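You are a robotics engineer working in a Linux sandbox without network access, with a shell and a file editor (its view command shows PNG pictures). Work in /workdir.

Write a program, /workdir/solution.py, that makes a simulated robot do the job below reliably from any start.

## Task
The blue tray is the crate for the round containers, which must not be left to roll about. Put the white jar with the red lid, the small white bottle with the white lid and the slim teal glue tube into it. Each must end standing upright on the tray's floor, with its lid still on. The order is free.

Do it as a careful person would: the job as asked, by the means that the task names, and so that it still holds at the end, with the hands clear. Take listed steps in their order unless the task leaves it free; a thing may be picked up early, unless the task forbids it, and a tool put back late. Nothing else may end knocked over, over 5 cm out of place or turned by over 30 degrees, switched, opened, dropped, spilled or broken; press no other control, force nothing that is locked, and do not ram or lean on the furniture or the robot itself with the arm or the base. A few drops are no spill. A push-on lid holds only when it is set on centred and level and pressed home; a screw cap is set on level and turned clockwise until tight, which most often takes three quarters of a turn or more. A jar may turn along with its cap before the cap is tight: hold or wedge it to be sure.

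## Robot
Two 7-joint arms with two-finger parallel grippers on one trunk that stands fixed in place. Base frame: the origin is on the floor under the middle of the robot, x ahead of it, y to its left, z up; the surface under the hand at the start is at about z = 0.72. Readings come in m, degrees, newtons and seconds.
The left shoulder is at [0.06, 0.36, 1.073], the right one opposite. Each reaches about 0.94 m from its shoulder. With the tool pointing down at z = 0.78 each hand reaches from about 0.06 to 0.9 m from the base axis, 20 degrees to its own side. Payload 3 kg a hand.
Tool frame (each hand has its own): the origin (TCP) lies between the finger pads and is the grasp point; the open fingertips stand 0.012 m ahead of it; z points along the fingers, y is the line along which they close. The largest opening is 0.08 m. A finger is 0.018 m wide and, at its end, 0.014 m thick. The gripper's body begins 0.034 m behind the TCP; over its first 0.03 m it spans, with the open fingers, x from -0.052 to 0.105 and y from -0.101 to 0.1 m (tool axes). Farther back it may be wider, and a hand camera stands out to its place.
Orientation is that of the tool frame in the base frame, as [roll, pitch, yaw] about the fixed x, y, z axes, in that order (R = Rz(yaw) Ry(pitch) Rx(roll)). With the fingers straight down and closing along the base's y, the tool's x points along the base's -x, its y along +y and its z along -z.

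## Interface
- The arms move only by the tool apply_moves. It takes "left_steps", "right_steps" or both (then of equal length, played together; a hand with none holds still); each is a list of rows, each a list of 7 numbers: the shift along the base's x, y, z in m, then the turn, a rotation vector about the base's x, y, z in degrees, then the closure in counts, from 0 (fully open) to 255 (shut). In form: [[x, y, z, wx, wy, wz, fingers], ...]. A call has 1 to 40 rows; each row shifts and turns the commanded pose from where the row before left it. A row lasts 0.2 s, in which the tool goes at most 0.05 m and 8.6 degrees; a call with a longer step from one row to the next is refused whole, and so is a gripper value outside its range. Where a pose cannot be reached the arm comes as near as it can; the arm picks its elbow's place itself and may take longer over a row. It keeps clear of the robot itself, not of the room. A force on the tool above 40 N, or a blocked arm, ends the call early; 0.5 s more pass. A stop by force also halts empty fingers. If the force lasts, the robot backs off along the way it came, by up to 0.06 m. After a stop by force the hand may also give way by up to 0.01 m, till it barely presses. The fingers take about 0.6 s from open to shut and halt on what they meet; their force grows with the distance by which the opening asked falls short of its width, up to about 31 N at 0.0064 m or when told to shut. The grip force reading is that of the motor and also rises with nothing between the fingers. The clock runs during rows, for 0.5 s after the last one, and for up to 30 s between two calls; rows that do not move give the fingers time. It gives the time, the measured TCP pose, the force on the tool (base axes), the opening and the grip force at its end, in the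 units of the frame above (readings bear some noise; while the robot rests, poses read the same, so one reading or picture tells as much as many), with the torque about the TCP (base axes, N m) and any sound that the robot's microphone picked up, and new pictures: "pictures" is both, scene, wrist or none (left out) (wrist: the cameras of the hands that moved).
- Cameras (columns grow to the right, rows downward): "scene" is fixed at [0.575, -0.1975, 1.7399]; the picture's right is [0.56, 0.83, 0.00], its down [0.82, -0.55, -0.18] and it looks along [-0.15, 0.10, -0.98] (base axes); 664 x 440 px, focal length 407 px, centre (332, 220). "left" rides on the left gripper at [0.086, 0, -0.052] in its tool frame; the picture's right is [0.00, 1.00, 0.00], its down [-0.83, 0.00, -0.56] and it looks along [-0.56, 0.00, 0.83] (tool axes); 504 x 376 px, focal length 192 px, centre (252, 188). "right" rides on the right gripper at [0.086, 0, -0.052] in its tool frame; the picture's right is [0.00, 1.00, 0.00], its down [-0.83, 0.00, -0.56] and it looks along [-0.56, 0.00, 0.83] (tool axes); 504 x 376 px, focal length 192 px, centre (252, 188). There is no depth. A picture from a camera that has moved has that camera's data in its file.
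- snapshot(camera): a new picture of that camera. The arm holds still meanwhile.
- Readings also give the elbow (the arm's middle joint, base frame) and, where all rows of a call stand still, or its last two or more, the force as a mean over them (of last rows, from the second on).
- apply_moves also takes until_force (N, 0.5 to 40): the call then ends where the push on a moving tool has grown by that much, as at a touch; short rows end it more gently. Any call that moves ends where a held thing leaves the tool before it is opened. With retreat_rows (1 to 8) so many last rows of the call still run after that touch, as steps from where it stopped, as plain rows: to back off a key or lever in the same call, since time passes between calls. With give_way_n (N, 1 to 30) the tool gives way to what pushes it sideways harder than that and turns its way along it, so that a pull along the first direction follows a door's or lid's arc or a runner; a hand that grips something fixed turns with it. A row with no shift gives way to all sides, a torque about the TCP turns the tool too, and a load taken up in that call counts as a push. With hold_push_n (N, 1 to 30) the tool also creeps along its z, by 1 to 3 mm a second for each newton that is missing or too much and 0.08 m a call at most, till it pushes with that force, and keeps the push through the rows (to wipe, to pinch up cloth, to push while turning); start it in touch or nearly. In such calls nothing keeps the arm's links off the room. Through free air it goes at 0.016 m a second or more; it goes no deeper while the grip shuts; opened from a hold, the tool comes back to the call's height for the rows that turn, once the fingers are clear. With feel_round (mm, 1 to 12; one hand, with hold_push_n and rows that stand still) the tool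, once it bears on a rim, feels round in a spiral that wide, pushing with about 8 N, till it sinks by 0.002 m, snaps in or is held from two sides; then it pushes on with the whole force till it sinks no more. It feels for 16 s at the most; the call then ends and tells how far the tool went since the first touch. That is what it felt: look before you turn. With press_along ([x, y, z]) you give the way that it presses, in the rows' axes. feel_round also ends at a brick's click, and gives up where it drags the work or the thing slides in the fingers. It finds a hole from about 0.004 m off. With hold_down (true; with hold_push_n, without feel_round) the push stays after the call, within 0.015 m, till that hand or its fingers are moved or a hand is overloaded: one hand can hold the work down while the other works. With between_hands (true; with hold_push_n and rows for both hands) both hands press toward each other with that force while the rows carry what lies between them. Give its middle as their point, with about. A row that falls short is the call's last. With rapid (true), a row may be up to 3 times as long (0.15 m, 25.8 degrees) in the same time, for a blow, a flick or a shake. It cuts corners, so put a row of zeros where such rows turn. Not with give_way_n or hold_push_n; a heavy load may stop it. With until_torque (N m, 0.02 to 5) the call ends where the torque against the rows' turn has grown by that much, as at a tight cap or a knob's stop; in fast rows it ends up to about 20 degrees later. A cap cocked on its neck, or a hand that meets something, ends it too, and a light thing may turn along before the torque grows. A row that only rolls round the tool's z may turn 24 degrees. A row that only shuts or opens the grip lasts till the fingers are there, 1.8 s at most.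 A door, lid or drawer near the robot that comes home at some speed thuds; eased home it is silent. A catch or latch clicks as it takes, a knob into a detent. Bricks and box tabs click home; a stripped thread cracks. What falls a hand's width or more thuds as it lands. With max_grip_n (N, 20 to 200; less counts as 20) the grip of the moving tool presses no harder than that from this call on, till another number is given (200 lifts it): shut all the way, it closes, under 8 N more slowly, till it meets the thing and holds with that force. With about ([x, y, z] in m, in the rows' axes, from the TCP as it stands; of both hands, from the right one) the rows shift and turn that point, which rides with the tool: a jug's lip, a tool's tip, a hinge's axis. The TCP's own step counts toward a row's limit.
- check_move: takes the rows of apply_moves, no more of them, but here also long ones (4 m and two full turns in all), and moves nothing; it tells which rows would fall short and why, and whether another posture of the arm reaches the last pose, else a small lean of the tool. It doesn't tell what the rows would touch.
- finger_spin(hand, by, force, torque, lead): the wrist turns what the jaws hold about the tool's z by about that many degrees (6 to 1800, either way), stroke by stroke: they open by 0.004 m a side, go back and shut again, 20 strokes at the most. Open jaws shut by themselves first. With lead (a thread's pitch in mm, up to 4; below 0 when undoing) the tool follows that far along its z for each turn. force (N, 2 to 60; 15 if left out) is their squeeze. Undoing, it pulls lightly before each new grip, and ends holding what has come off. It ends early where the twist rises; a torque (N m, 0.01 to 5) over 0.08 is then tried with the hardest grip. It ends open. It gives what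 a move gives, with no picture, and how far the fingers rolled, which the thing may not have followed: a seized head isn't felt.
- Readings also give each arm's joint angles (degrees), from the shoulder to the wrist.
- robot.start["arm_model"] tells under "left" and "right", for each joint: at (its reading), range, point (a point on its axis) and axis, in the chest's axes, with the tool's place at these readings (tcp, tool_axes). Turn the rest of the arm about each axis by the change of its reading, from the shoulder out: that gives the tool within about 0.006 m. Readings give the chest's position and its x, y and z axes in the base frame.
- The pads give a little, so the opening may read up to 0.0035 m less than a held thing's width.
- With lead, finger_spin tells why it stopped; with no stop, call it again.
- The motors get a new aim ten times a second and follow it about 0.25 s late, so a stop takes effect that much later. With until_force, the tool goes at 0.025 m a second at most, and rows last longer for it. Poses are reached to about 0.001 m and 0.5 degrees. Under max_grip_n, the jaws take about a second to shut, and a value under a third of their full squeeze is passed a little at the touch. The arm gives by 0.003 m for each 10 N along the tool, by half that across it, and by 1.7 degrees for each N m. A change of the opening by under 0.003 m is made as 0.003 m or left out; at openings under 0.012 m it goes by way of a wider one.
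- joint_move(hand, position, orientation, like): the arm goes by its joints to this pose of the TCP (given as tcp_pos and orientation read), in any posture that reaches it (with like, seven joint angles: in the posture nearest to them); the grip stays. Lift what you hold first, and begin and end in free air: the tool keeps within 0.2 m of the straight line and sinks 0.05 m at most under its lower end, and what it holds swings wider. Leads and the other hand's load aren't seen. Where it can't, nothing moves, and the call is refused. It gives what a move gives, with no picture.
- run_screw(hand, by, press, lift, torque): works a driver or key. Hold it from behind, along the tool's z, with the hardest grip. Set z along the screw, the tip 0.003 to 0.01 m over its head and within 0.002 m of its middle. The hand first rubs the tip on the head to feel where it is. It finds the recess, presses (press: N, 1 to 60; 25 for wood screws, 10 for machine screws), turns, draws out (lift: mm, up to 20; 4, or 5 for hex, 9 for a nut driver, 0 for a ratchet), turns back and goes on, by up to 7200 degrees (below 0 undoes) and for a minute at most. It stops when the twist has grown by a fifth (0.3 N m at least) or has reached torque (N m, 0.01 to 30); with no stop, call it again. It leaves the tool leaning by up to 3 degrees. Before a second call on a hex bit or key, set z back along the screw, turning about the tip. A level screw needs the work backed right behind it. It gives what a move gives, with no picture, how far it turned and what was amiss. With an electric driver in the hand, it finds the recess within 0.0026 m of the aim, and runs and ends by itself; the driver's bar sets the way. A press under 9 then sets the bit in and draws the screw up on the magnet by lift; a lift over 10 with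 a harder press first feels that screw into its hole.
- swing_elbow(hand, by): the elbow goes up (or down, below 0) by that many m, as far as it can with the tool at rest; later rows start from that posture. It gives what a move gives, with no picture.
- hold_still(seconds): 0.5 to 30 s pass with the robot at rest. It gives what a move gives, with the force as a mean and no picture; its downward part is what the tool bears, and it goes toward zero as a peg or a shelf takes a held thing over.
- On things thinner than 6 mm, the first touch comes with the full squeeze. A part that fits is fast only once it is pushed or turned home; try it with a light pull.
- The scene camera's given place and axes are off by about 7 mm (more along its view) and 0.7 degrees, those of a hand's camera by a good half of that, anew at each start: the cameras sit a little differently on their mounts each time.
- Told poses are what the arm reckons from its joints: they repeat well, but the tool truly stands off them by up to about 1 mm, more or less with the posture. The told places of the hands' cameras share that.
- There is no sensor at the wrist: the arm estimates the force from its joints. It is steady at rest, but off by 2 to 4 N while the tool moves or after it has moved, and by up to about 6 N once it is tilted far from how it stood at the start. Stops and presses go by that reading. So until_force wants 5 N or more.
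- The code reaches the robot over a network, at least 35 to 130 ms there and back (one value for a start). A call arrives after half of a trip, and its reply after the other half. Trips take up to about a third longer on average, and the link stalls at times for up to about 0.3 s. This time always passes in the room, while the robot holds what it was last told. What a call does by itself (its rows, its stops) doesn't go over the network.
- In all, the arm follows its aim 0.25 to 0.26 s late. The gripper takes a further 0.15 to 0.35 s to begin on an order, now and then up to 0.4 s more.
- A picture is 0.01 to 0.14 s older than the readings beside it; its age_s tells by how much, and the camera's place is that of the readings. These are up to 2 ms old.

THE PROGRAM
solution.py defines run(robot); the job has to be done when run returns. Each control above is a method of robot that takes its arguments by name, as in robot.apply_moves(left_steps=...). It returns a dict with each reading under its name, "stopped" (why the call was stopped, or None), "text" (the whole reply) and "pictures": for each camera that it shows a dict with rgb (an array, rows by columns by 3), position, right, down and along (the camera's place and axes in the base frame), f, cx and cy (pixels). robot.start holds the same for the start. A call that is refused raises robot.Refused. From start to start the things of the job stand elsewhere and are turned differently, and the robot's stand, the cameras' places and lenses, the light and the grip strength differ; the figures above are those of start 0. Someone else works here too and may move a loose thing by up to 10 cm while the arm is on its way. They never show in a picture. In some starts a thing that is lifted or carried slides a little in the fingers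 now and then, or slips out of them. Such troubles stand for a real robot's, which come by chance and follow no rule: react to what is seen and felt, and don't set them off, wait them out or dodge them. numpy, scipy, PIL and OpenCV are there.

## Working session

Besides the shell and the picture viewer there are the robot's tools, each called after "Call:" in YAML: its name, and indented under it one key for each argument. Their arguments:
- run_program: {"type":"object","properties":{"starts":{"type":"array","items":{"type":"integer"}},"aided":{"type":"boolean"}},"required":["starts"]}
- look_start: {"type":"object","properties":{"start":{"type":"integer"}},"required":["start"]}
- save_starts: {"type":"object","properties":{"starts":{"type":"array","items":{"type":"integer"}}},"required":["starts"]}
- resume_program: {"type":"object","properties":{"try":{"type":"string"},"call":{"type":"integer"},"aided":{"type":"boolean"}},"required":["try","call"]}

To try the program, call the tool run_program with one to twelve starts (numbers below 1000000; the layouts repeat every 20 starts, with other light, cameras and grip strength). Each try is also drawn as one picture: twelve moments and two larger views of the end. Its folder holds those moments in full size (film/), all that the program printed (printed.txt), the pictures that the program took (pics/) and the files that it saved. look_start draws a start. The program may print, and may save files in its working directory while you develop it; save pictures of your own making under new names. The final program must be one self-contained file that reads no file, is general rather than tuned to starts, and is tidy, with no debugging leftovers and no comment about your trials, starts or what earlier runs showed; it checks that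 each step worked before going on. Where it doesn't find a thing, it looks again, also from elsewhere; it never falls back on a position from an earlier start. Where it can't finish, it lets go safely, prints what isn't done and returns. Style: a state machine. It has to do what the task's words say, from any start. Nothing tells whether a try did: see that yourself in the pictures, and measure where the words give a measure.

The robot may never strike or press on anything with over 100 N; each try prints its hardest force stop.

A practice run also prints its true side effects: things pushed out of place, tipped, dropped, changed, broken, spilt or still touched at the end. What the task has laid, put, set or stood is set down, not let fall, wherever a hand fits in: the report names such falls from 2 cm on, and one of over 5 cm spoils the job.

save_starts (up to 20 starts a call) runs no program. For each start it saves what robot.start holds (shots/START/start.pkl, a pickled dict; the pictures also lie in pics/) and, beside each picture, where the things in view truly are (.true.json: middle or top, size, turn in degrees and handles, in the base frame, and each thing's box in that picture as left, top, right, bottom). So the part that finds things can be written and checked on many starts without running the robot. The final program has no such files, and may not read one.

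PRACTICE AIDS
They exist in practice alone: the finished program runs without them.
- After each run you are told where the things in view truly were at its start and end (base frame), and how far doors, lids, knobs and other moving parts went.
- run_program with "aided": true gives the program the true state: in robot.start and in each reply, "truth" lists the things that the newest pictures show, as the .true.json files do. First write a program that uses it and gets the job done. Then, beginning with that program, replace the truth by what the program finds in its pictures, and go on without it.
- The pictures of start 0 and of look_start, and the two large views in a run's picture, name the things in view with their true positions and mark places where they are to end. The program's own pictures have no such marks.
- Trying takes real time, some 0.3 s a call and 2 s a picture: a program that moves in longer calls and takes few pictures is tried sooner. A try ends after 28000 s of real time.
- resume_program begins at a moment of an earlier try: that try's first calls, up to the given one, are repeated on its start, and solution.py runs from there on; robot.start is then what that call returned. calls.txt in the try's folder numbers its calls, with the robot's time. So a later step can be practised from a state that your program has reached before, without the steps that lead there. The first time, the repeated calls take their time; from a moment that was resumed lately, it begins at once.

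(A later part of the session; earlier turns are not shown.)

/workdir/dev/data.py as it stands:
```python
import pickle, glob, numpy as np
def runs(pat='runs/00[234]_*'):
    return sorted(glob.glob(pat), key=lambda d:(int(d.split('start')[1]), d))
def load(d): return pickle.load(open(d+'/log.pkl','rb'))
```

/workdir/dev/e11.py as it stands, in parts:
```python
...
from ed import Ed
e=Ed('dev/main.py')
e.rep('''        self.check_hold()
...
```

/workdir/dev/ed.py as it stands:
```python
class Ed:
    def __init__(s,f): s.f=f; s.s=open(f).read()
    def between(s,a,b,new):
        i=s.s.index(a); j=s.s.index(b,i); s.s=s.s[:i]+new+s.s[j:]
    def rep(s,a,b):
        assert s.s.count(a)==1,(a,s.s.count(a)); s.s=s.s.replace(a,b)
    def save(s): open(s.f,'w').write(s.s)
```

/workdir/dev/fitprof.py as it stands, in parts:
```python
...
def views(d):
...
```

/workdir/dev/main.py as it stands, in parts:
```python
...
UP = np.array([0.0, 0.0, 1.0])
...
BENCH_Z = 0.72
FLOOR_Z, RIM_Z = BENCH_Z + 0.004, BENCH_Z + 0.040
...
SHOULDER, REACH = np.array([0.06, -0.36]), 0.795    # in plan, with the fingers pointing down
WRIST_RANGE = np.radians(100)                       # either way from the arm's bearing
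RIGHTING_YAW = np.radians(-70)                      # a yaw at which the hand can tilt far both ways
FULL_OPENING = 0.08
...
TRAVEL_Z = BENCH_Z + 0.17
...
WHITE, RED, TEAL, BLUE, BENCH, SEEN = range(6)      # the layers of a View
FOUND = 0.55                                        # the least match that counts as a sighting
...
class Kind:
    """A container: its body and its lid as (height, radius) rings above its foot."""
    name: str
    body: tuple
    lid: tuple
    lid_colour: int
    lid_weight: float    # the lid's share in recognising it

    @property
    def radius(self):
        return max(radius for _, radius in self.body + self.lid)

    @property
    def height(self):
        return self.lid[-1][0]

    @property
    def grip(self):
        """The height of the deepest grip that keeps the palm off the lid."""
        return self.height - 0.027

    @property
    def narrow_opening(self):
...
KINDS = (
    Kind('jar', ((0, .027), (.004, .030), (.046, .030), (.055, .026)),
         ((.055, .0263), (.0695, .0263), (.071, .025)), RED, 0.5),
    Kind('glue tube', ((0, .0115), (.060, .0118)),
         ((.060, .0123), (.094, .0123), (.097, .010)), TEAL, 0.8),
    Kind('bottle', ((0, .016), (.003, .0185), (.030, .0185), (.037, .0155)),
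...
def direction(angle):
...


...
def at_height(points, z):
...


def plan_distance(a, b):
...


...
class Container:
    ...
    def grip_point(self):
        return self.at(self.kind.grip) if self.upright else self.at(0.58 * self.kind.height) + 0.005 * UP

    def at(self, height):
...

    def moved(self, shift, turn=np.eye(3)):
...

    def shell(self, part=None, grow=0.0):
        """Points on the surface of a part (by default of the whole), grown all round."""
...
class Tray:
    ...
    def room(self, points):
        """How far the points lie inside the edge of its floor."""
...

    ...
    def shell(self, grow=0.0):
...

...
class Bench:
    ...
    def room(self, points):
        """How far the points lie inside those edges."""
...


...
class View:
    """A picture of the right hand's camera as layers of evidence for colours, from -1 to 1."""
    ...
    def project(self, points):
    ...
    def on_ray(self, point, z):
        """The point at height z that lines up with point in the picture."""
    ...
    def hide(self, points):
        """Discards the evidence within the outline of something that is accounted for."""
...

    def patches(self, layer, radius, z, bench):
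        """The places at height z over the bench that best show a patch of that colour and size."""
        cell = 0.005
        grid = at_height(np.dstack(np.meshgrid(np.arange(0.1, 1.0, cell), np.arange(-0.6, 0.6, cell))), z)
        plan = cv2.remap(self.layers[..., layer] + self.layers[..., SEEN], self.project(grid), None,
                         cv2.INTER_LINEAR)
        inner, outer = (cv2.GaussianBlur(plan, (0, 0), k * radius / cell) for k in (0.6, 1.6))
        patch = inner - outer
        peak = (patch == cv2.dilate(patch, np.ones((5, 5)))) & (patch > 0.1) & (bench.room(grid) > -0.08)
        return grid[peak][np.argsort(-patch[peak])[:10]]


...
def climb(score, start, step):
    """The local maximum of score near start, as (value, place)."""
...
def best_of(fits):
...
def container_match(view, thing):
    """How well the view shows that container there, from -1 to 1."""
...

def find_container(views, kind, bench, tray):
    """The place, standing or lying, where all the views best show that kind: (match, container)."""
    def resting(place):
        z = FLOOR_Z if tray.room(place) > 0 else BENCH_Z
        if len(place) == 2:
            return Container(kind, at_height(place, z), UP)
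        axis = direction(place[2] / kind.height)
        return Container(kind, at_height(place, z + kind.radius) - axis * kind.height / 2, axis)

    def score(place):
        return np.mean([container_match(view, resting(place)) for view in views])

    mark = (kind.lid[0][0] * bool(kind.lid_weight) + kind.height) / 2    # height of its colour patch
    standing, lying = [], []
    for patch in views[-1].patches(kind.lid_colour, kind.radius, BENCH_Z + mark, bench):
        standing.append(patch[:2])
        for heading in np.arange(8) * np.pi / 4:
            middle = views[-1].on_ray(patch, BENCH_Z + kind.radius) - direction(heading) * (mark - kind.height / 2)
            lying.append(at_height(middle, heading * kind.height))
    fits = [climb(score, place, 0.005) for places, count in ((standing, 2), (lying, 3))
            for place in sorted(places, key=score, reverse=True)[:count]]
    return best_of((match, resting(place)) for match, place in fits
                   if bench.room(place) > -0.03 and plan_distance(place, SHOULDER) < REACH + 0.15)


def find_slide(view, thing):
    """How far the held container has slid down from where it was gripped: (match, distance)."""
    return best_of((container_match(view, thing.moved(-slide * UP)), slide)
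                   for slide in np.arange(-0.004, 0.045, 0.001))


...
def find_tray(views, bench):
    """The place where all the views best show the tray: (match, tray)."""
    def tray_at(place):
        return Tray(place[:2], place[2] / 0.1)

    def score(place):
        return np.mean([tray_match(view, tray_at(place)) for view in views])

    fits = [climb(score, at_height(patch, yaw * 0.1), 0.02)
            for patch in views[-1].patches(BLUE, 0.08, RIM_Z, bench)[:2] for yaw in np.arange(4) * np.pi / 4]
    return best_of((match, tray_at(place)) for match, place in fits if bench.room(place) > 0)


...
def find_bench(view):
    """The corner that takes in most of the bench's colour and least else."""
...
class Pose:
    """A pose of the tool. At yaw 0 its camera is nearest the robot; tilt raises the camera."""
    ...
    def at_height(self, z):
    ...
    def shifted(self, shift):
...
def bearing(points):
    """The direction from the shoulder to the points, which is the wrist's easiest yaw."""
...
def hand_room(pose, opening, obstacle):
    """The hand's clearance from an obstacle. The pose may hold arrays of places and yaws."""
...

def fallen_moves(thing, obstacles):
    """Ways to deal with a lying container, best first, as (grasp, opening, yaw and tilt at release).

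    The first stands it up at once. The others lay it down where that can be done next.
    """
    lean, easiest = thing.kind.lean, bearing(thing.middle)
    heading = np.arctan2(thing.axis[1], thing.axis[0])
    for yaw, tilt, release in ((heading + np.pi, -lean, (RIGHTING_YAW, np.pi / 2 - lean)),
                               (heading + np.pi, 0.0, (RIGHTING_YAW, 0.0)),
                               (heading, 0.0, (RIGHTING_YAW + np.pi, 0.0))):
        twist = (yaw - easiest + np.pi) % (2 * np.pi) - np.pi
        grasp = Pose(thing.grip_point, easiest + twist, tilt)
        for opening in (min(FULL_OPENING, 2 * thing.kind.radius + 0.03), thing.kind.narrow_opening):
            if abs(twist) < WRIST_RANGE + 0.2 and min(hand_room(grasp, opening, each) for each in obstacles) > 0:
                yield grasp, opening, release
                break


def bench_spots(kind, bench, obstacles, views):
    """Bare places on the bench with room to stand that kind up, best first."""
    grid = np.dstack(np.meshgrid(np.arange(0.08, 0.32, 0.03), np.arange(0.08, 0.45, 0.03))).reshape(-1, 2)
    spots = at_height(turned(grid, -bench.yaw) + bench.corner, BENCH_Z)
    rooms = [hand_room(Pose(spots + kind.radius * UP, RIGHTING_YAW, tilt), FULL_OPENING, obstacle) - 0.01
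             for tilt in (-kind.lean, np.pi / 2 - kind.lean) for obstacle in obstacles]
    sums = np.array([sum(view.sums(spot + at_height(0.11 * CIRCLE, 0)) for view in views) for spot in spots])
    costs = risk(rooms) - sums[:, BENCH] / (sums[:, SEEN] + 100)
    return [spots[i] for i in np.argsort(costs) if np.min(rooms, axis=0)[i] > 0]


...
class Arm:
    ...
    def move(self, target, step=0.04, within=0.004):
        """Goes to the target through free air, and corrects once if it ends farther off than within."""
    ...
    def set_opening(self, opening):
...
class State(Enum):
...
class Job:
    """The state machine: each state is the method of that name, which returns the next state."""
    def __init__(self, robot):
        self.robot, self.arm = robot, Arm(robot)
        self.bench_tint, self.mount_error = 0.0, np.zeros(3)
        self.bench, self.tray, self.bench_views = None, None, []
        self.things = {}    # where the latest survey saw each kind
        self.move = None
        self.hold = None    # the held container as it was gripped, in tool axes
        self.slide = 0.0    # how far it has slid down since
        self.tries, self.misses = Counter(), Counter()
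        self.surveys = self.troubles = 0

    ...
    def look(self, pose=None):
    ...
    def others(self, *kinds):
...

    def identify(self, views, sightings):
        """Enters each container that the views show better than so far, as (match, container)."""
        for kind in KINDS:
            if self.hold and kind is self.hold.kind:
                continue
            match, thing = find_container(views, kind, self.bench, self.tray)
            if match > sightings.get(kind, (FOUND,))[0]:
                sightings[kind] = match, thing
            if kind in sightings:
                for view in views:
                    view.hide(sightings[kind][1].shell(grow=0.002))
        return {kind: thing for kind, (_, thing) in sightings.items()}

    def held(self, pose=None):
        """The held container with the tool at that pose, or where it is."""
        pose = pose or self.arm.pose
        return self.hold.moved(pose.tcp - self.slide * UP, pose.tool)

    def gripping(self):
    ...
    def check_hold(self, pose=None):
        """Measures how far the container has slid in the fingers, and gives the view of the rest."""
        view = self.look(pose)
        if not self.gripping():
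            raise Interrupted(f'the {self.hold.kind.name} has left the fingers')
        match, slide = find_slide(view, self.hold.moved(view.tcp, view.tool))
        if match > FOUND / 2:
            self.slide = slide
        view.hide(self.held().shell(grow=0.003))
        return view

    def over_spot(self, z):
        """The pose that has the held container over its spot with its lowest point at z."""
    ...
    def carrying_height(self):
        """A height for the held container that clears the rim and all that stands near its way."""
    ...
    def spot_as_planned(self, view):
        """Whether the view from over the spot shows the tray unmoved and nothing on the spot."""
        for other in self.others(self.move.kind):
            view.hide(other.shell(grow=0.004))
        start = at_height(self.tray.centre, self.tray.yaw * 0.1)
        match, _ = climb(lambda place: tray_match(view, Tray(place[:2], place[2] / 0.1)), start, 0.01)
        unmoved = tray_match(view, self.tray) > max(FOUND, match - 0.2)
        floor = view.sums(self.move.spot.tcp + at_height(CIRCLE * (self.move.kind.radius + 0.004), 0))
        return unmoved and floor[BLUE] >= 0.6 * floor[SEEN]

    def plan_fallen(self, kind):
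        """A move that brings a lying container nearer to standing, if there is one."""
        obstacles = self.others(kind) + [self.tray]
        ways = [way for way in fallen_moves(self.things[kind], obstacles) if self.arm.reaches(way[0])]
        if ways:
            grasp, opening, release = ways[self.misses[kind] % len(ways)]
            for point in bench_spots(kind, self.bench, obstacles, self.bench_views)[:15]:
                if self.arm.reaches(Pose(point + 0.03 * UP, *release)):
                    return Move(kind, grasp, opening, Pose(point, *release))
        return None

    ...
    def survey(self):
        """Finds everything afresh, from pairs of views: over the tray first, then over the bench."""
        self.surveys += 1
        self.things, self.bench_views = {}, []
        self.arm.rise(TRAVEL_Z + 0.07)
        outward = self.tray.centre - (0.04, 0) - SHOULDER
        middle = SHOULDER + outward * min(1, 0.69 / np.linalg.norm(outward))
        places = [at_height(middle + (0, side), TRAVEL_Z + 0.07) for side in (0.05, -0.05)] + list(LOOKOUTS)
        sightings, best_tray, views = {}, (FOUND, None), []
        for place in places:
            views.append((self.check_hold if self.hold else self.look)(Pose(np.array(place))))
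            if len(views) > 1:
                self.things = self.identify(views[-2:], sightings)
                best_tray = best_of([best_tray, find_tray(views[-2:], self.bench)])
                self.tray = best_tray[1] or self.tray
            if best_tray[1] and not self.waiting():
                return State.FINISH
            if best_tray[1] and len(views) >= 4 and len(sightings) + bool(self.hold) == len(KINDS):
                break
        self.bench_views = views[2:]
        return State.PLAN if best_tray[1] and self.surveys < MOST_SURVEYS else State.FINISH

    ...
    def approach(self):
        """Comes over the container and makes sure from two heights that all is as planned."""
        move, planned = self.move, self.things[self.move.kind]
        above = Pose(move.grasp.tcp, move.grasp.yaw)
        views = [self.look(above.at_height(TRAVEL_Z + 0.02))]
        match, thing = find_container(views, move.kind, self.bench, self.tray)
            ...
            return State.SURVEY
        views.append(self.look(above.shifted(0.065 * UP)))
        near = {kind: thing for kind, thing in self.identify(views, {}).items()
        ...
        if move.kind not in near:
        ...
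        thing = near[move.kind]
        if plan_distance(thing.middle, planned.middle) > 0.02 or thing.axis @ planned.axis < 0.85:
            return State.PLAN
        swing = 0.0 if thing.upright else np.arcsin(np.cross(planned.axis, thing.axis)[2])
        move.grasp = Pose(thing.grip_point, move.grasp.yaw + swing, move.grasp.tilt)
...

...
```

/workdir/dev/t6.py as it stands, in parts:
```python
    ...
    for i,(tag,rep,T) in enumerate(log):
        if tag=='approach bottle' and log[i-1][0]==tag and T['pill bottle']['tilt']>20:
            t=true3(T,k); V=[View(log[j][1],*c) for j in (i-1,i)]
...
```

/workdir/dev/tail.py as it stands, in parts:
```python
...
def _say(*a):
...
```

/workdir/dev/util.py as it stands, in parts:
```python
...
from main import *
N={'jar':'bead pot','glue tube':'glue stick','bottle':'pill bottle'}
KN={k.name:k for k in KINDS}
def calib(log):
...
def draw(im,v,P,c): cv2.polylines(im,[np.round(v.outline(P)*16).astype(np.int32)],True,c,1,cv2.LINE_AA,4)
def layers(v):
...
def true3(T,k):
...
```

View /workdir/dev/a.png

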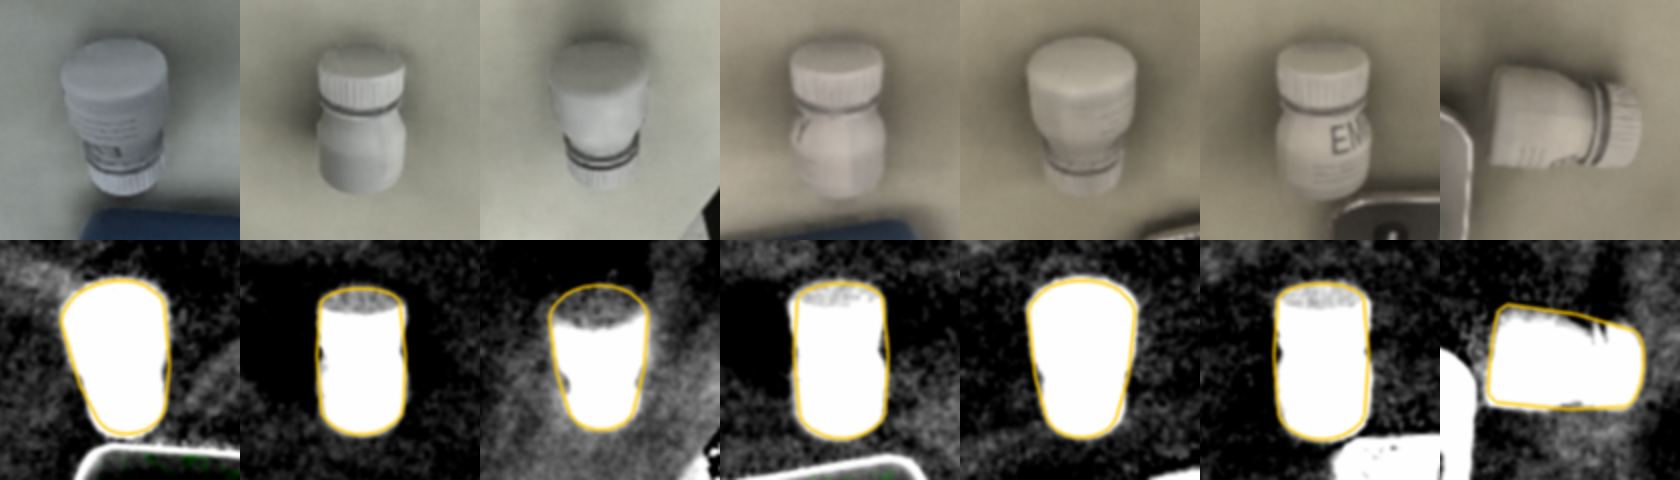

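```bash
cd /workdir && python dev/brief.py runs/009_start42 runs/009_start43 runs/009_start44 | sed 's/, /,/g; s/0\././g' | awk '{k=$0; gsub(/#[0-9]+/,"",k); sub(/\| seen.*/,"",k); if(!(k in s)) print; s[k]=1}' | cut -c1-230
```

```text
== runs/009_start42
   PREP SURV
   #6 bead[.481,.187,.754] glue[.538,.068,.768] pill[.481,.037,.745] | seen glu(.69,[.54,.07],'up')bot(.67,[.48,.04],'up')jar(.75,[.48,.19],'up')
   PLAN APPR:jar#6 GRAS LIFT !!staged drop jar 0 CARR !!the jar has left the fingers RECO SURV
   #22 bead[.386,.284,.757]/180 glue[.538,.068,.768] pill[.481,.037,.745] | seen glu(.71,[.54,.07],'up')bot(.66,[.48,.04],'up')jar(.41,[.41,.32],-128)
   PLAN APPR:glu#22 GRAS LIFT !!staged drop glue tube 0 CARR !!the glue tube has left the fingers RECO SURV
   #39 bead[.386,.284,.757]/180 glue[.426,.243,.733]/90 pill[.478,-.077,.738]/94 | seen glu(.83,[.47,.25],-167)bot(.68,[.5,-.08],-177)jar(.39,[.41,.32],-129)
   PLAN APPR:glu#39 GRAS !!the hand met something on the way dow RECO SURV
   #52 bead[.387,.278,.757]/180 glue[.426,.243,.733]/90 pill[.478,-.077,.738]/94 | seen glu(.83,[.47,.25],-167)bot(.66,[.5,-.08],-180)jar(.38,[.42,.31],-133)
   #130 bead[.39,.266,.757]/180 glue[.445,.174,.733]/90 pill[.478,-.077,.738]/94 | seen glu(.81,[.49,.19],-164)bot(.68,[.5,-.08],-179)jar(.4,[.42,.3],-132)
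   PLAN APPR:bot#156 GRAS !!the bottle is not between the fingers RECO SURV
   PLAN APPR:bot#170 GRAS LIFT !!staged drop bottle 0 CARR !!the bottle has left the fingers RECO SURV
   PLAN APPR:bot#186 SURV
   PLAN APPR:bot#246 PLAN APPR:bot#248 SURV
   PLAN FINI
== runs/009_start43
   #6 bead[.481,.087,.754] glue[.577,-.118,.768] pill[.481,-.063,.745] | seen bot(.72,[.48,-.06],'up')jar(.76,[.48,.09],'up')glu(.66,[.58,-.12],'up')
   #15 bead[.425,.205,.75]/97 glue[.577,-.118,.768] pill[.481,-.063,.745] | seen bot(.69,[.48,-.06],'up')jar(.64,[.46,.2],-178)glu(.65,[.58,-.12],'up')
   PLAN APPR:jar#15 GRAS LIFT CARR SET_ RELE SURV
   #25 bead[.472,-.268,.754] glue[.577,-.118,.768] pill[.481,-.063,.745] | seen bot(.68,[.48,-.06],'up')jar(.68,[.47,-.27],'up')glu(.66,[.58,-.12],'up')
   #35 bead[.472,-.268,.754] glue[.577,-.118,.768] pill[.558,-.045,.738]/95 | seen bot(.72,[.54,-.04],-19)jar(.67,[.47,-.27],'up')glu(.67,[.58,-.12],'up')
   #44 bead[.826,-.245,.758] glue[.577,-.118,.768] pill[.558,-.045,.738]/95 | seen jar(.87,[.83,-.25],'up')bot(.73,[.54,-.04],-20)glu(.67,[.58,-.12],'up')
   #53 bead[.826,-.245,.758] glue[.586,-.126,.768] pill[.558,-.045,.738]/95 | seen jar(.87,[.83,-.25],'up')bot(.74,[.54,-.04],-19)glu(.67,[.59,-.13],'up')
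   PLAN APPR:glu#53 GRAS LIFT !!stopped in row 4 (right hand): the he RECO SURV
   #60 bead[.826,-.245,.758] glue[.537,-.166,.733]/90 pill[.558,-.045,.738]/95 | seen jar(.87,[.83,-.25],'up')bot(.74,[.54,-.04],-19)glu(.77,[.57,-.14],-140)
   PLAN APPR:glu#60 GRAS LIFT CARR SET_ RELE SURV
   #69 bead[.826,-.245,.758] glue[.438,-.231,.768] pill[.558,-.045,.738]/95 | seen jar(.87,[.83,-.25],'up')bot(.73,[.54,-.04],-18)glu(.7,[.44,-.23],'up')
   PLAN APPR:bot#69 GRAS LIFT !!stopped in row 4 (right hand): the he RECO SURV
   #76 bead[.826,-.245,.758] glue[.438,-.231,.768] pill[.595,-.053,.738]/94 | seen jar(.87,[.83,-.25],'up')bot(.65,[.62,-.05],179)glu(.69,[.44,-.23],'up')
   PLAN APPR:bot#76 PLAN APPR:bot#78 GRAS LIFT CARR SET_ !!the container touched down at the wro RECO SURV
   #88 bead[.826,-.245,.758] glue[.438,-.231,.768] pill[.38,.02,1.014]/120 | seen jar(.87,[.83,-.25],'up')glu(.68,[.44,-.23],'up')
   PLAN PUT_ RELE SURV
   #92 bead[.826,-.245,.758] glue[.438,-.231,.768] pill[.611,-.052,.738]/95 | seen jar(.87,[.83,-.25],'up')bot(.56,[.62,-.07],100)glu(.69,[.44,-.23],'up')
   #125 bead[.826,-.245,.758] glue[.737,-.227,.772] pill[.611,-.052,.738]/95 | seen jar(.87,[.83,-.25],'up')glu(.88,[.74,-.23],'up')bot(.58,[.64,-.06],170)
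== runs/009_start44
   #6 bead[.431,.137,.754] glue[.405,.033,.768] pill[.431,-.013,.745] | seen glu(.74,[.41,.03],'up')bot(.77,[.43,-.01],'up')jar(.8,[.43,.14],'up')
   #15 bead[.433,.138,.754] glue[.389,.126,.733]/90 pill[.431,-.013,.745] | seen glu(.81,[.42,.09],123)bot(.76,[.43,-.01],'up')jar(.75,[.43,.14],'up')
   #25 bead[.433,.138,.754] glue[.389,.126,.733]/90 pill[.572,-.032,.738]/94 | seen glu(.81,[.42,.09],123)bot(.6,[.6,-.04],175)jar(.75,[.43,.14],'up')
   #41 bead[.493,.174,.75]/97 glue[.167,.084,.058]/90 pill[.572,-.032,.738]/94 | seen bot(.6,[.6,-.03],177)jar(.76,[.47,.15],44)glu(.2,[.92,-.28],-131)
   PLAN APPR:jar#41 SURV
```

```bash
cd /workdir && cat > dev/e12.py <<'EOF'
import sys; sys.path.insert(0,'dev')
from ed import Ed
e=Ed('dev/main.py')
e.rep('''    @property
    def middle(self):
''','''    @property
    def lying(self):
        return abs(self.axis[2]) < 0.5

    @property
    def middle(self):
''')
e.rep('''        return self.at(self.kind.grip) if self.upright else self.at(0.58 * self.kind.height) + 0.005 * UP
''','''        if self.lying:
            return self.at(0.58 * self.kind.height) + 0.005 * UP
        return self.at(self.kind.grip if self.upright else 0.012)
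''')
e.between("def find_container(views","def find_slide(",'''def find_container(views, kind, bench, tray, region, any_way_up):
    """The pose in a region (middle, radius) where all the views best show that kind: (match, container).

    A place is that of the container's middle, with a third number for its heading if it lies.
    """
    def resting(place, sign):
        lies = len(place) == 3
        axis = sign * (direction(place[2] / kind.height) if lies else UP)
        z = (FLOOR_Z if tray.room(place) > 0 else BENCH_Z) + (kind.radius if lies else kind.height / 2)
        return Container(kind, at_height(place, z) - axis * kind.height / 2, axis)

    def score(place, sign=1):
        return np.mean([container_match(view, resting(place, sign)) for view in views])

    def within(place):
        return bench.room(place) > -0.03 and plan_distance(place, region[0]) < region[1]

    def fits(places, signs):
        for place in sorted(places, key=lambda place: score(place, signs[0]), reverse=True)[:3]:
            for sign in signs:
                match, fitted = climb(lambda place: score(place, sign), place, 0.005)
                if within(fitted):
                    yield match, resting(fitted, sign)

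    mark = (kind.lid[0][0] * bool(kind.lid_weight) + kind.height) / 2    # height of its colour patch
    patches = views[-1].patches(kind.lid_colour, kind.radius, BENCH_Z + mark, within)
    lying = [at_height(views[-1].on_ray(patch, BENCH_Z + kind.radius)
                       - direction(heading) * (mark - kind.height / 2), heading * kind.height)
             for patch in patches for heading in np.arange(8) * np.pi / 4]
    found = [*fits(patches[:, :2], [1]), *fits(lying, [1, -1])]
    if any_way_up:
        found += fits(views[-1].patches(WHITE, kind.radius, BENCH_Z + kind.height / 2, within)[:, :2], [-1])
    return best_of(found)


''')
e.rep('''    def patches(self, layer, radius, z, bench):
        """The places at height z over the bench that best show a patch of that colour and size."""''','''    def patches(self, layer, radius, z, allowed):
        """The allowed places at height z that best show a patch of that colour and size."""''')
e.rep("& (patch > 0.1) & (bench.room(grid) > -0.08)","& (patch > 0.1) & allowed(grid)")
e.rep('''    def within(place):
        return bench.room(place) > -0.03 and plan_distance(place, region[0]) < region[1]
''','''    def within(places, margin=0.04):
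        return (bench.room(places) > -0.03 - margin) & (plan_distance(places, region[0]) < region[1] + margin)
''')
e.rep("if within(fitted):","if within(fitted, 0):")
e.rep('''    fits = [climb(score, at_height(patch, yaw * 0.1), 0.02)
            for patch in views[-1].patches(BLUE, 0.08, RIM_Z, bench)[:2] for yaw in np.arange(4) * np.pi / 4]
''','''    patches = views[-1].patches(BLUE, 0.08, RIM_Z, lambda places: bench.room(places) > -0.08)
    fits = [climb(score, at_height(patch, yaw * 0.1), 0.02)
            for patch in patches[:2] for yaw in np.arange(4) * np.pi / 4]
''')
e.between("def fallen_moves(","def bench_spots(",'''def fallen_moves(thing, obstacles):
    """Ways to deal with a fallen container, best first, as (grasp, opening, yaw and tilt at release).

    The first way for a lying one stands it up. All others lay it down so that this can follow.
    """
    lean, easiest = thing.kind.lean, bearing(thing.middle)
    heading = np.arctan2(thing.axis[1], thing.axis[0])
    if thing.lying:
        ways = [(heading + np.pi, -lean, (RIGHTING_YAW, np.pi / 2 - lean)),
                (heading + np.pi, 0.0, (RIGHTING_YAW, 0.0)),
                (heading, 0.0, (RIGHTING_YAW + np.pi, 0.0))]
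    else:
        ways = [(easiest + twist, -np.pi / 4, (RIGHTING_YAW, np.pi / 4)) for twist in (0, -0.8, 0.8, -1.6, 1.6)]
    for yaw, tilt, release in ways:
        twist = (yaw - easiest + np.pi) % (2 * np.pi) - np.pi
        grasp = Pose(thing.grip_point, easiest + twist, tilt)
        for opening in (min(FULL_OPENING, 2 * thing.kind.radius + 0.03), thing.kind.narrow_opening):
            if abs(twist) < WRIST_RANGE + 0.2 and min(hand_room(grasp, opening, each) for each in obstacles) > 0:
                yield grasp, opening, release
                break


''')
e.between("    def identify(self, views, sightings):","    def held(self, pose=None):",'''    def find(self, views, kind, region):
        return find_container(views, kind, self.bench, self.tray, region, kind in self.upset)

    def identify(self, views, sightings, region=(SHOULDER, REACH + 0.15)):
        """Enters each container that the views show better than so far, as (match, container)."""
        for kind in KINDS:
            if self.hold and kind is self.hold.kind:
                continue
            match, thing = self.find(views, kind, region)
            if match > sightings.get(kind, (FOUND,))[0]:
                sightings[kind] = match, thing
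            if kind in sightings:
                for view in views:
                    view.hide(sightings[kind][1].shell(grow=0.002))
        self.things = {kind: thing for kind, (_, thing) in sightings.items()}

    def hide_others(self, view):
        """Takes all containers but the one being moved out of the view."""
        for other in self.others(self.move.kind):
            view.hide(other.shell(grow=0.003))
        return view

''')
e.rep("self.things = self.identify(views[-2:], sightings)","self.identify(views[-2:], sightings)")
e.rep('''        for other in self.others(self.move.kind):
            view.hide(other.shell(grow=0.004))
''','''        self.hide_others(view)
''')
e.between("        views = [self.look(above.at_height(TRAVEL_Z + 0.02))]","        if plan_distance(thing.middle, planned.middle) > 0.02 or",'''        views = [self.hide_others(self.look(above.at_height(TRAVEL_Z + 0.02)))]
        if self.find(views, move.kind, (planned.middle, 0.04))[0] < 0.8 * FOUND:
            return State.SURVEY
        views.append(self.hide_others(self.look(above.shifted(0.065 * UP))))
        self.identify(views, {each.kind: (FOUND, each) for each in self.others(move.kind)}, (planned.middle, 0.15))
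        if move.kind not in self.things:
            return State.SURVEY
        thing = self.things[move.kind]
''')
e.rep("swing = 0.0 if thing.upright else np.arcsin(np.cross(planned.axis, thing.axis)[2])","swing = np.arcsin(np.cross(planned.axis, thing.axis)[2])")
e.rep('''        self.tries, self.misses = Counter(), Counter()
''','''        self.upset = set()  # the kinds that have fallen, and so may stand on their lids
        self.tries, self.misses = Counter(), Counter()
''')
e.rep('''        """A move that brings a lying container nearer to standing, if there is one."""
''','''        """A move that brings a fallen container nearer to standing upright, if there is one."""
        self.upset.add(kind)
''')
e.rep('''        if not self.gripping():
            self.hold = None
''','''        if not self.gripping():
            if self.hold:
                self.upset.add(self.hold.kind)
            self.hold = None
''')
e.save()
EOF
cp dev/main.py dev/main_v1.py; python dev/e12.py
cat > dev/t7.py <<'EOF'
# offline: approach fits against truth
exec(open('dev/util.py').read())
import glob,collections,time
from multiprocessing import Pool
def one(d):
    log=load(d); c=calib(log); out=[]; done=set()
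    v=[View(l[1],*c) for l in log if l[0]=='prepare'][-1]; bench=find_bench(v); tray=find_tray([v],bench)[1]
    for i,(tag,rep,T) in enumerate(log):
        if tag.startswith('approach') and log[i-1][0]==tag and rep['right_tcp_pos'][2]<log[i-1][1]['right_tcp_pos'][2]-.02:
            k=KN[tag[9:]]; t=true3(T,k); tilt=T[N[k.name]]['tilt']
            if k.name=='glue tube' and tilt>5: continue
            key=(k.name,tuple(t.foot.round(2)))
            if key in done or plan_distance(t.middle,np.array(rep['right_tcp_pos']))>.03: continue
            done.add(key)
            V=[View(log[j][1],*c) for j in (i-1,i)]
            for o in KINDS:
                if o is not k and T[N[o.name]]['centre'][2]>.7:
                    for v in V: v.hide(true3(T,o).shell(grow=.003))
            t0=time.time(); m,th=find_container(V,k,bench,tray,(t.middle,.15),True)
            out.append((d,i,k.name,tilt,round(float(m),2),round(float(th.axis@t.axis),2),((th.middle-t.middle)*1000).round().tolist(),round(time.time()-t0,1)))
    return out
R=sum(Pool(8).map(one,sorted(sum([glob.glob(p) for p in sys.argv[1:]],[]))),[])
for r in R:
    if r[3]>5 or r[5]<.9 or r[4]<.65: print(*r)
print(len(R))
EOF
OMP_NUM_THREADS=1 python dev/t7.py 'runs/00[789]*'
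```

```text
runs/007_start28 8 glue tube 0 0.61 1.0 [1.0, -0.0, 0.0] 4.6
runs/008_start28 8 glue tube 0 0.6 1.0 [1.0, -0.0, 0.0] 3.2
runs/008_start34 8 bottle 0 0.79 -1.0 [-1.0, 0.0, 0.0] 3.0
runs/009_start40 17 jar 97 0.78 0.99 [-1.0, -0.0, 0.0] 4.6
runs/009_start40 35 bottle 95 0.55 -0.09 [-6.0, 10.0, 9.0] 2.4
runs/009_start41 17 jar 97 0.79 0.99 [-2.0, -0.0, 0.0] 1.9
runs/009_start41 45 bottle 95 0.82 1.0 [-1.0, 0.0, 1.0] 1.5
runs/009_start41 61 bottle 95 0.6 1.0 [-1.0, 1.0, 1.0] 1.7
runs/009_start42 158 bottle 94 0.77 1.0 [-1.0, -1.0, 1.0] 1.5
runs/009_start43 17 jar 97 0.77 0.99 [-1.0, -0.0, 0.0] 1.8
runs/009_start43 71 bottle 95 0.76 1.0 [-2.0, 1.0, 1.0] 0.5
runs/009_start43 78 bottle 94 0.74 1.0 [-1.0, 1.0, 1.0] 0.5
runs/009_start43 99 bottle 95 0.69 0.99 [0.0, 1.0, 1.0] 0.4
runs/009_start44 43 jar 97 0.58 0.12 [-13.0, -11.0, 6.0] 2.2
runs/009_start45 33 bottle 180 0.75 1.0 [-1.0, 0.0, -0.0] 1.2
93
```

```bash
cd /workdir && cat > dev/t8.py <<'EOF'
exec(open('dev/util.py').read())
import glob
k=KN['bottle']; R=[]
for d in sorted(sum([glob.glob(p) for p in sys.argv[1:]],[])):
    log=load(d); c=calib(log); n=0
    for i,(tag,rep,T) in enumerate(log):
        if tag=='approach bottle' and log[i-1][0]==tag and T['pill bottle']['tilt'] in (0,180) and n==0:
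            n=1;t=true3(T,k); V=[View(log[j][1],*c) for j in (i-1,i)]
            f=Container(k,t.at(k.height),-t.axis)
            ms=[climb(lambda s:np.mean([container_match(v,x.moved(at_height(s,0))) for v in V]),np.zeros(2),.003)[0] for x in (t,f)]
            R.append((d[5:],T['pill bottle']['tilt'],round(float(ms[0]-ms[1]),3)))
print(sorted(R,key=lambda r:r[2]))
A=[];B=[]
for d,i,kn in (('009_start40',35,'bottle'),('009_start44',43,'jar'),('008_start34',8,'bottle')):
    log=load('runs/'+d); c=calib(log); k=KN[kn]; T=log[i][2]; t=true3(T,k); v=View(log[i][1],*c); V=[View(log[i-1][1],*c),v]
    im=v.rgb[...,::-1].copy(); w=layers(v); draw(w,v,t.shell(),(0,200,255))
    mark=(k.lid[0][0]*bool(k.lid_weight)+k.height)/2
    P=v.patches(k.lid_colour,k.radius,BENCH_Z+mark,lambda p:plan_distance(p,t.middle)<.19)
    for p in P: cv2.circle(im,tuple(np.int32(v.project(p)).tolist()),3,(255,0,255),-1)
    print(d,[round(float(container_match(x,t)),2) for x in V],len(P))
    A.append(im);B.append(w)
cv2.imwrite('dev/a.png',np.vstack([np.hstack(A),np.hstack(B)]))
EOF
python dev/t8.py 'runs/00[789]*'
```

```text
[('008_start34', 0, -0.003), ('007_start22', 0, 0.002), ('008_start31', 0, 0.002), ('008_start32', 0, 0.003), ('007_start26', 0, 0.004), ('007_start28', 0, 0.006), ('009_start45', 0, 0.006), ('008_start29', 0, 0.007), ('008_start37', 0, 0.008), ('008_start28', 0, 0.009), ('008_start30', 0, 0.009), ('008_start39', 0, 0.009), ('009_start41', 0, 0.009), ('007_start24', 0, 0.01), ('009_start43', 0, 0.01), ('007_start23', 0, 0.011), ('008_start33', 0, 0.011), ('009_start44', 0, 0.011), ('009_start40', 0, 0.012), ('007_start25', 0, 0.013), ('007_start21', 0, 0.014), ('007_start27', 0, 0.014), ('008_start38', 0, 0.014), ('008_start35', 0, 0.015)]
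009_start40 [0.64, 0.66] 9
009_start44 [0.76, 0.82] 2
008_start34 [0.74, 0.8] 10
```

View /workdir/dev/a.png

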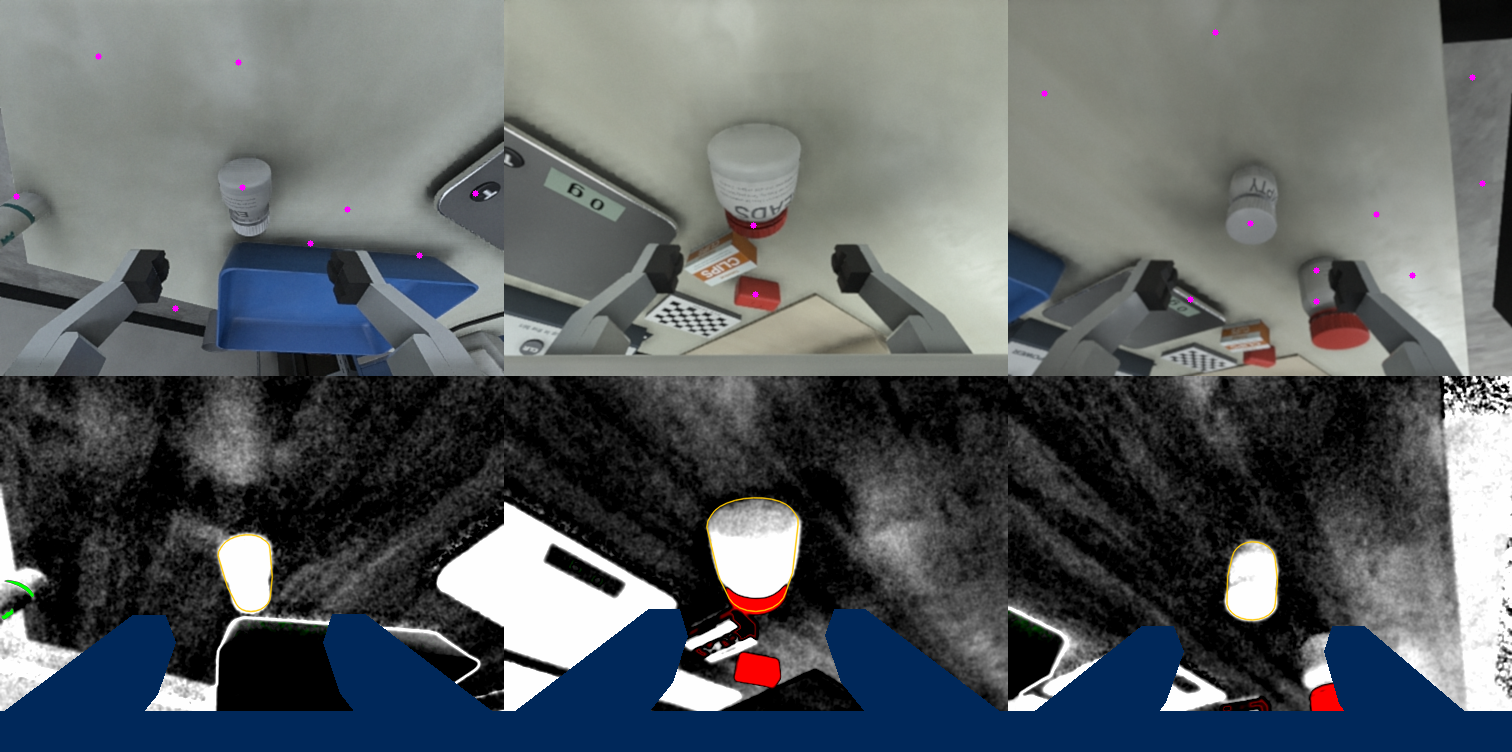

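```bash
cd /workdir && cat > dev/e13.py <<'EOF'
import sys; sys.path.insert(0,'dev')
from ed import Ed
e=Ed('dev/main.py')
e.between("    mark = (kind.lid[0][0] * bool","def find_slide(",'''    mark = (kind.lid[0][0] * bool(kind.lid_weight) + kind.height) / 2    # height of its colour patch
    patches = views[-1].patches(kind.lid_colour, kind.radius, BENCH_Z + mark, within)
    lying = [at_height(views[-1].on_ray(patch, BENCH_Z + kind.radius)
                       - direction(heading) * (mark - kind.height / 2 + off), heading * kind.height)
             for patch in patches for heading in np.arange(8) * np.pi / 4 for off in (-0.015, 0, 0.015)]
    found = [*fits(patches[:, :2], [1]), *fits(lying, [1, -1])]
    if any_way_up:
        bases = views[-1].patches(WHITE, kind.radius, BENCH_Z + 0.7 * kind.height, within)
        found += [(match - 0.02, thing) for match, thing in fits(bases[:, :2], [-1])]    # blur flatters its outline
    return best_of(found)


''')
e.save()
EOF
python dev/e13.py; OMP_NUM_THREADS=1 python dev/t7.py 'runs/00[789]*'
```

```text
runs/007_start28 8 glue tube 0 0.61 1.0 [1.0, -0.0, 0.0] 3.0
runs/008_start28 8 glue tube 0 0.6 1.0 [1.0, -0.0, 0.0] 2.2
runs/009_start40 17 jar 97 0.78 0.99 [-2.0, 0.0, 0.0] 1.8
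runs/009_start40 35 bottle 95 0.67 0.99 [-1.0, 1.0, 1.0] 2.3
runs/009_start41 17 jar 97 0.79 0.99 [-2.0, -0.0, 0.0] 3.7
runs/009_start41 45 bottle 95 0.82 1.0 [-1.0, 0.0, 1.0] 2.5
runs/009_start41 61 bottle 95 0.6 1.0 [-1.0, 1.0, 1.0] 1.2
runs/009_start42 158 bottle 94 0.77 1.0 [-1.0, -1.0, 1.0] 2.7
runs/009_start43 17 jar 97 0.77 0.99 [-1.0, -0.0, 0.0] 3.1
runs/009_start43 71 bottle 95 0.76 1.0 [-2.0, 1.0, 1.0] 0.6
runs/009_start43 78 bottle 94 0.74 1.0 [-1.0, 1.0, 1.0] 0.6
runs/009_start43 99 bottle 95 0.69 0.99 [0.0, 1.0, 1.0] 0.6
runs/009_start44 43 jar 97 0.79 0.99 [0.0, 1.0, 0.0] 2.2
runs/009_start45 33 bottle 180 0.73 1.0 [-1.0, 0.0, -0.0] 1.3
93
```

```bash
cd /workdir && cat > dev/e14.py <<'EOF'
import sys; sys.path.insert(0,'dev')
from ed import Ed
e=Ed('dev/main.py')
e.between("    def hide_others(self, view):","    def held(self","")
e.rep("        self.hide_others(view)\n","""        for other in self.others(self.move.kind):
            view.hide(other.shell(grow=0.004))
""")
e.rep("[self.hide_others(self.look(above.at_height(TRAVEL_Z + 0.02)))]","[self.look(above.at_height(TRAVEL_Z + 0.02))]")
e.rep("views.append(self.hide_others(self.look(above.shifted(0.065 * UP))))","views.append(self.look(above.shifted(0.065 * UP)))")
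e.save()
EOF
python dev/e14.py; cat > dev/stage_drop.py <<'EOF'


# ======== staged drops (development only)
def _before(job):
    seed = int(job.robot.start['pictures']['scene']['rgb'].sum()) % 100003
    rng = np.random.default_rng(seed)
    todo = {KINDS[rng.choice(_KINDS)]: rng.uniform(*_RANGE)}
    _say('      staged', {k.name: round(v, 2) for k, v in todo.items()})
    real = Job.carry
    def carry(self):
        if self.hold.kind in todo:
            share = min(1, max(0, todo.pop(self.hold.kind)))
            a, b = self.arm.pose, self.over_spot(max(self.carrying_height(), self.held().bottom))
            self.arm.move(Pose(a.tcp + share * (b.tcp - a.tcp), a.yaw + share * (b.yaw - a.yaw), 0), 0.03)
            a = self.arm.pose; z = a.tcp[2] - self.held().bottom + BENCH_Z + _H
            self.arm.move(Pose(at_height(a.tcp, z), a.yaw, rng.choice([-1, 1]) * _TILT), 0.03)
            _say('  !! staged drop', self.hold.kind.name, round(share, 2))
            self.arm.set_opening(self.hold.kind.narrow_opening); self.arm.set_opening(0)
        return real(self)
    Job.carry = carry
EOF
(cat dev/main.py dev/tail.py dev/stage_drop.py; echo "_RANGE=(-1,0); _KINDS=[0,1,2,2]; _H=0.05; _TILT=0.3") > solution.py; python -c "import solution"; grep -B3 -A22 '#79 ' runs/009_start43/out.txt | cut -c1-200 | grep -v 'apply 1 t'
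```

```text
PLAN BOTTLE
APPROACH BOTTLE
     apply 3 t 381.0 [0.5977, -0.0538, 0.9095] [-179.8, 0.1, 177.8] gap 0.0799 F [-0.2, 0.1, -2.2]  
        truth [('bead', [0.826, -0.245, 0.758], 0), ('glue', [0.438, -0.231, 0.768], 0), ('pill', [0.595, -0.053, 0.738], 94), ('sort', [0.805, -0.244, 0.74], 0)]
      contain bottle 0.76 (array([ 0.6201, -0.0526,  0.7385]), array([-1.  , -0.01,  0.  ]))
     apply 3 t 383.1 [0.5983, -0.0536, 0.8083] [179.9, -0.1, 177.9] gap 0.0799 F [-0.9, 1.1, -2.8]  
        truth [('bead', [0.826, -0.245, 0.758], 0), ('glue', [0.438, -0.231, 0.768], 0), ('pill', [0.595, -0.053, 0.738], 94), ('sort', [0.805, -0.244, 0.74], 0)]
      contain jar -1.0 None
      contain glue tube 0.21 (array([ 0.8304, -0.1223,  0.7323]), array([ 0.95, -0.3 ,  0.  ]))
      contain bottle 0.72 (array([ 0.5671, -0.0516,  0.7385]), array([ 1.  , -0.06,  0.  ]))
GRASP BOTTLE
     apply 2 t 385.7 [0.5978, -0.0532, 0.8083] [179.9, 0.0, 177.9] gap 0.067 F [-1.0, 1.1, -2.3]  
     apply 13 t 389.6 [0.5984, -0.053, 0.7434] [179.9, 0.0, 176.9] gap 0.067 F [-1.5, -0.6, -0.3]  
        truth [('bead', [0.826, -0.245, 0.758], 0), ('glue', [0.438, -0.231, 0.768], 0), ('pill', [0.595, -0.053, 0.738], 94), ('sort', [0.805, -0.244, 0.74], 0)]
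     apply 2 t 392.5 [0.5983, -0.0531, 0.7434] [-179.8, -0.1, 176.6] gap 0.0353 F [-0.6, -0.5, -2.4]  
LIFT BOTTLE
     apply 4 t 393.9 [0.5978, -0.0532, 0.8181] [-179.8, -0.1, 176.6] gap 0.035 F [0.6, -0.5, -3.4]  
        truth [('bead', [0.826, -0.245, 0.758], 0), ('glue', [0.438, -0.231, 0.768], 0), ('pill', [0.599, -0.055, 0.801], 125), ('sort', [0.805, -0.244, 0.74], 0)]
      slide bottle 0.6 0.003
CARRY BOTTLE
     apply 17 t 398.7 [0.4979, 0.1021, 0.8217] [179.9, -0.1, -70.0] gap 0.0348 F [1.0, -2.3, -1.9]  
```

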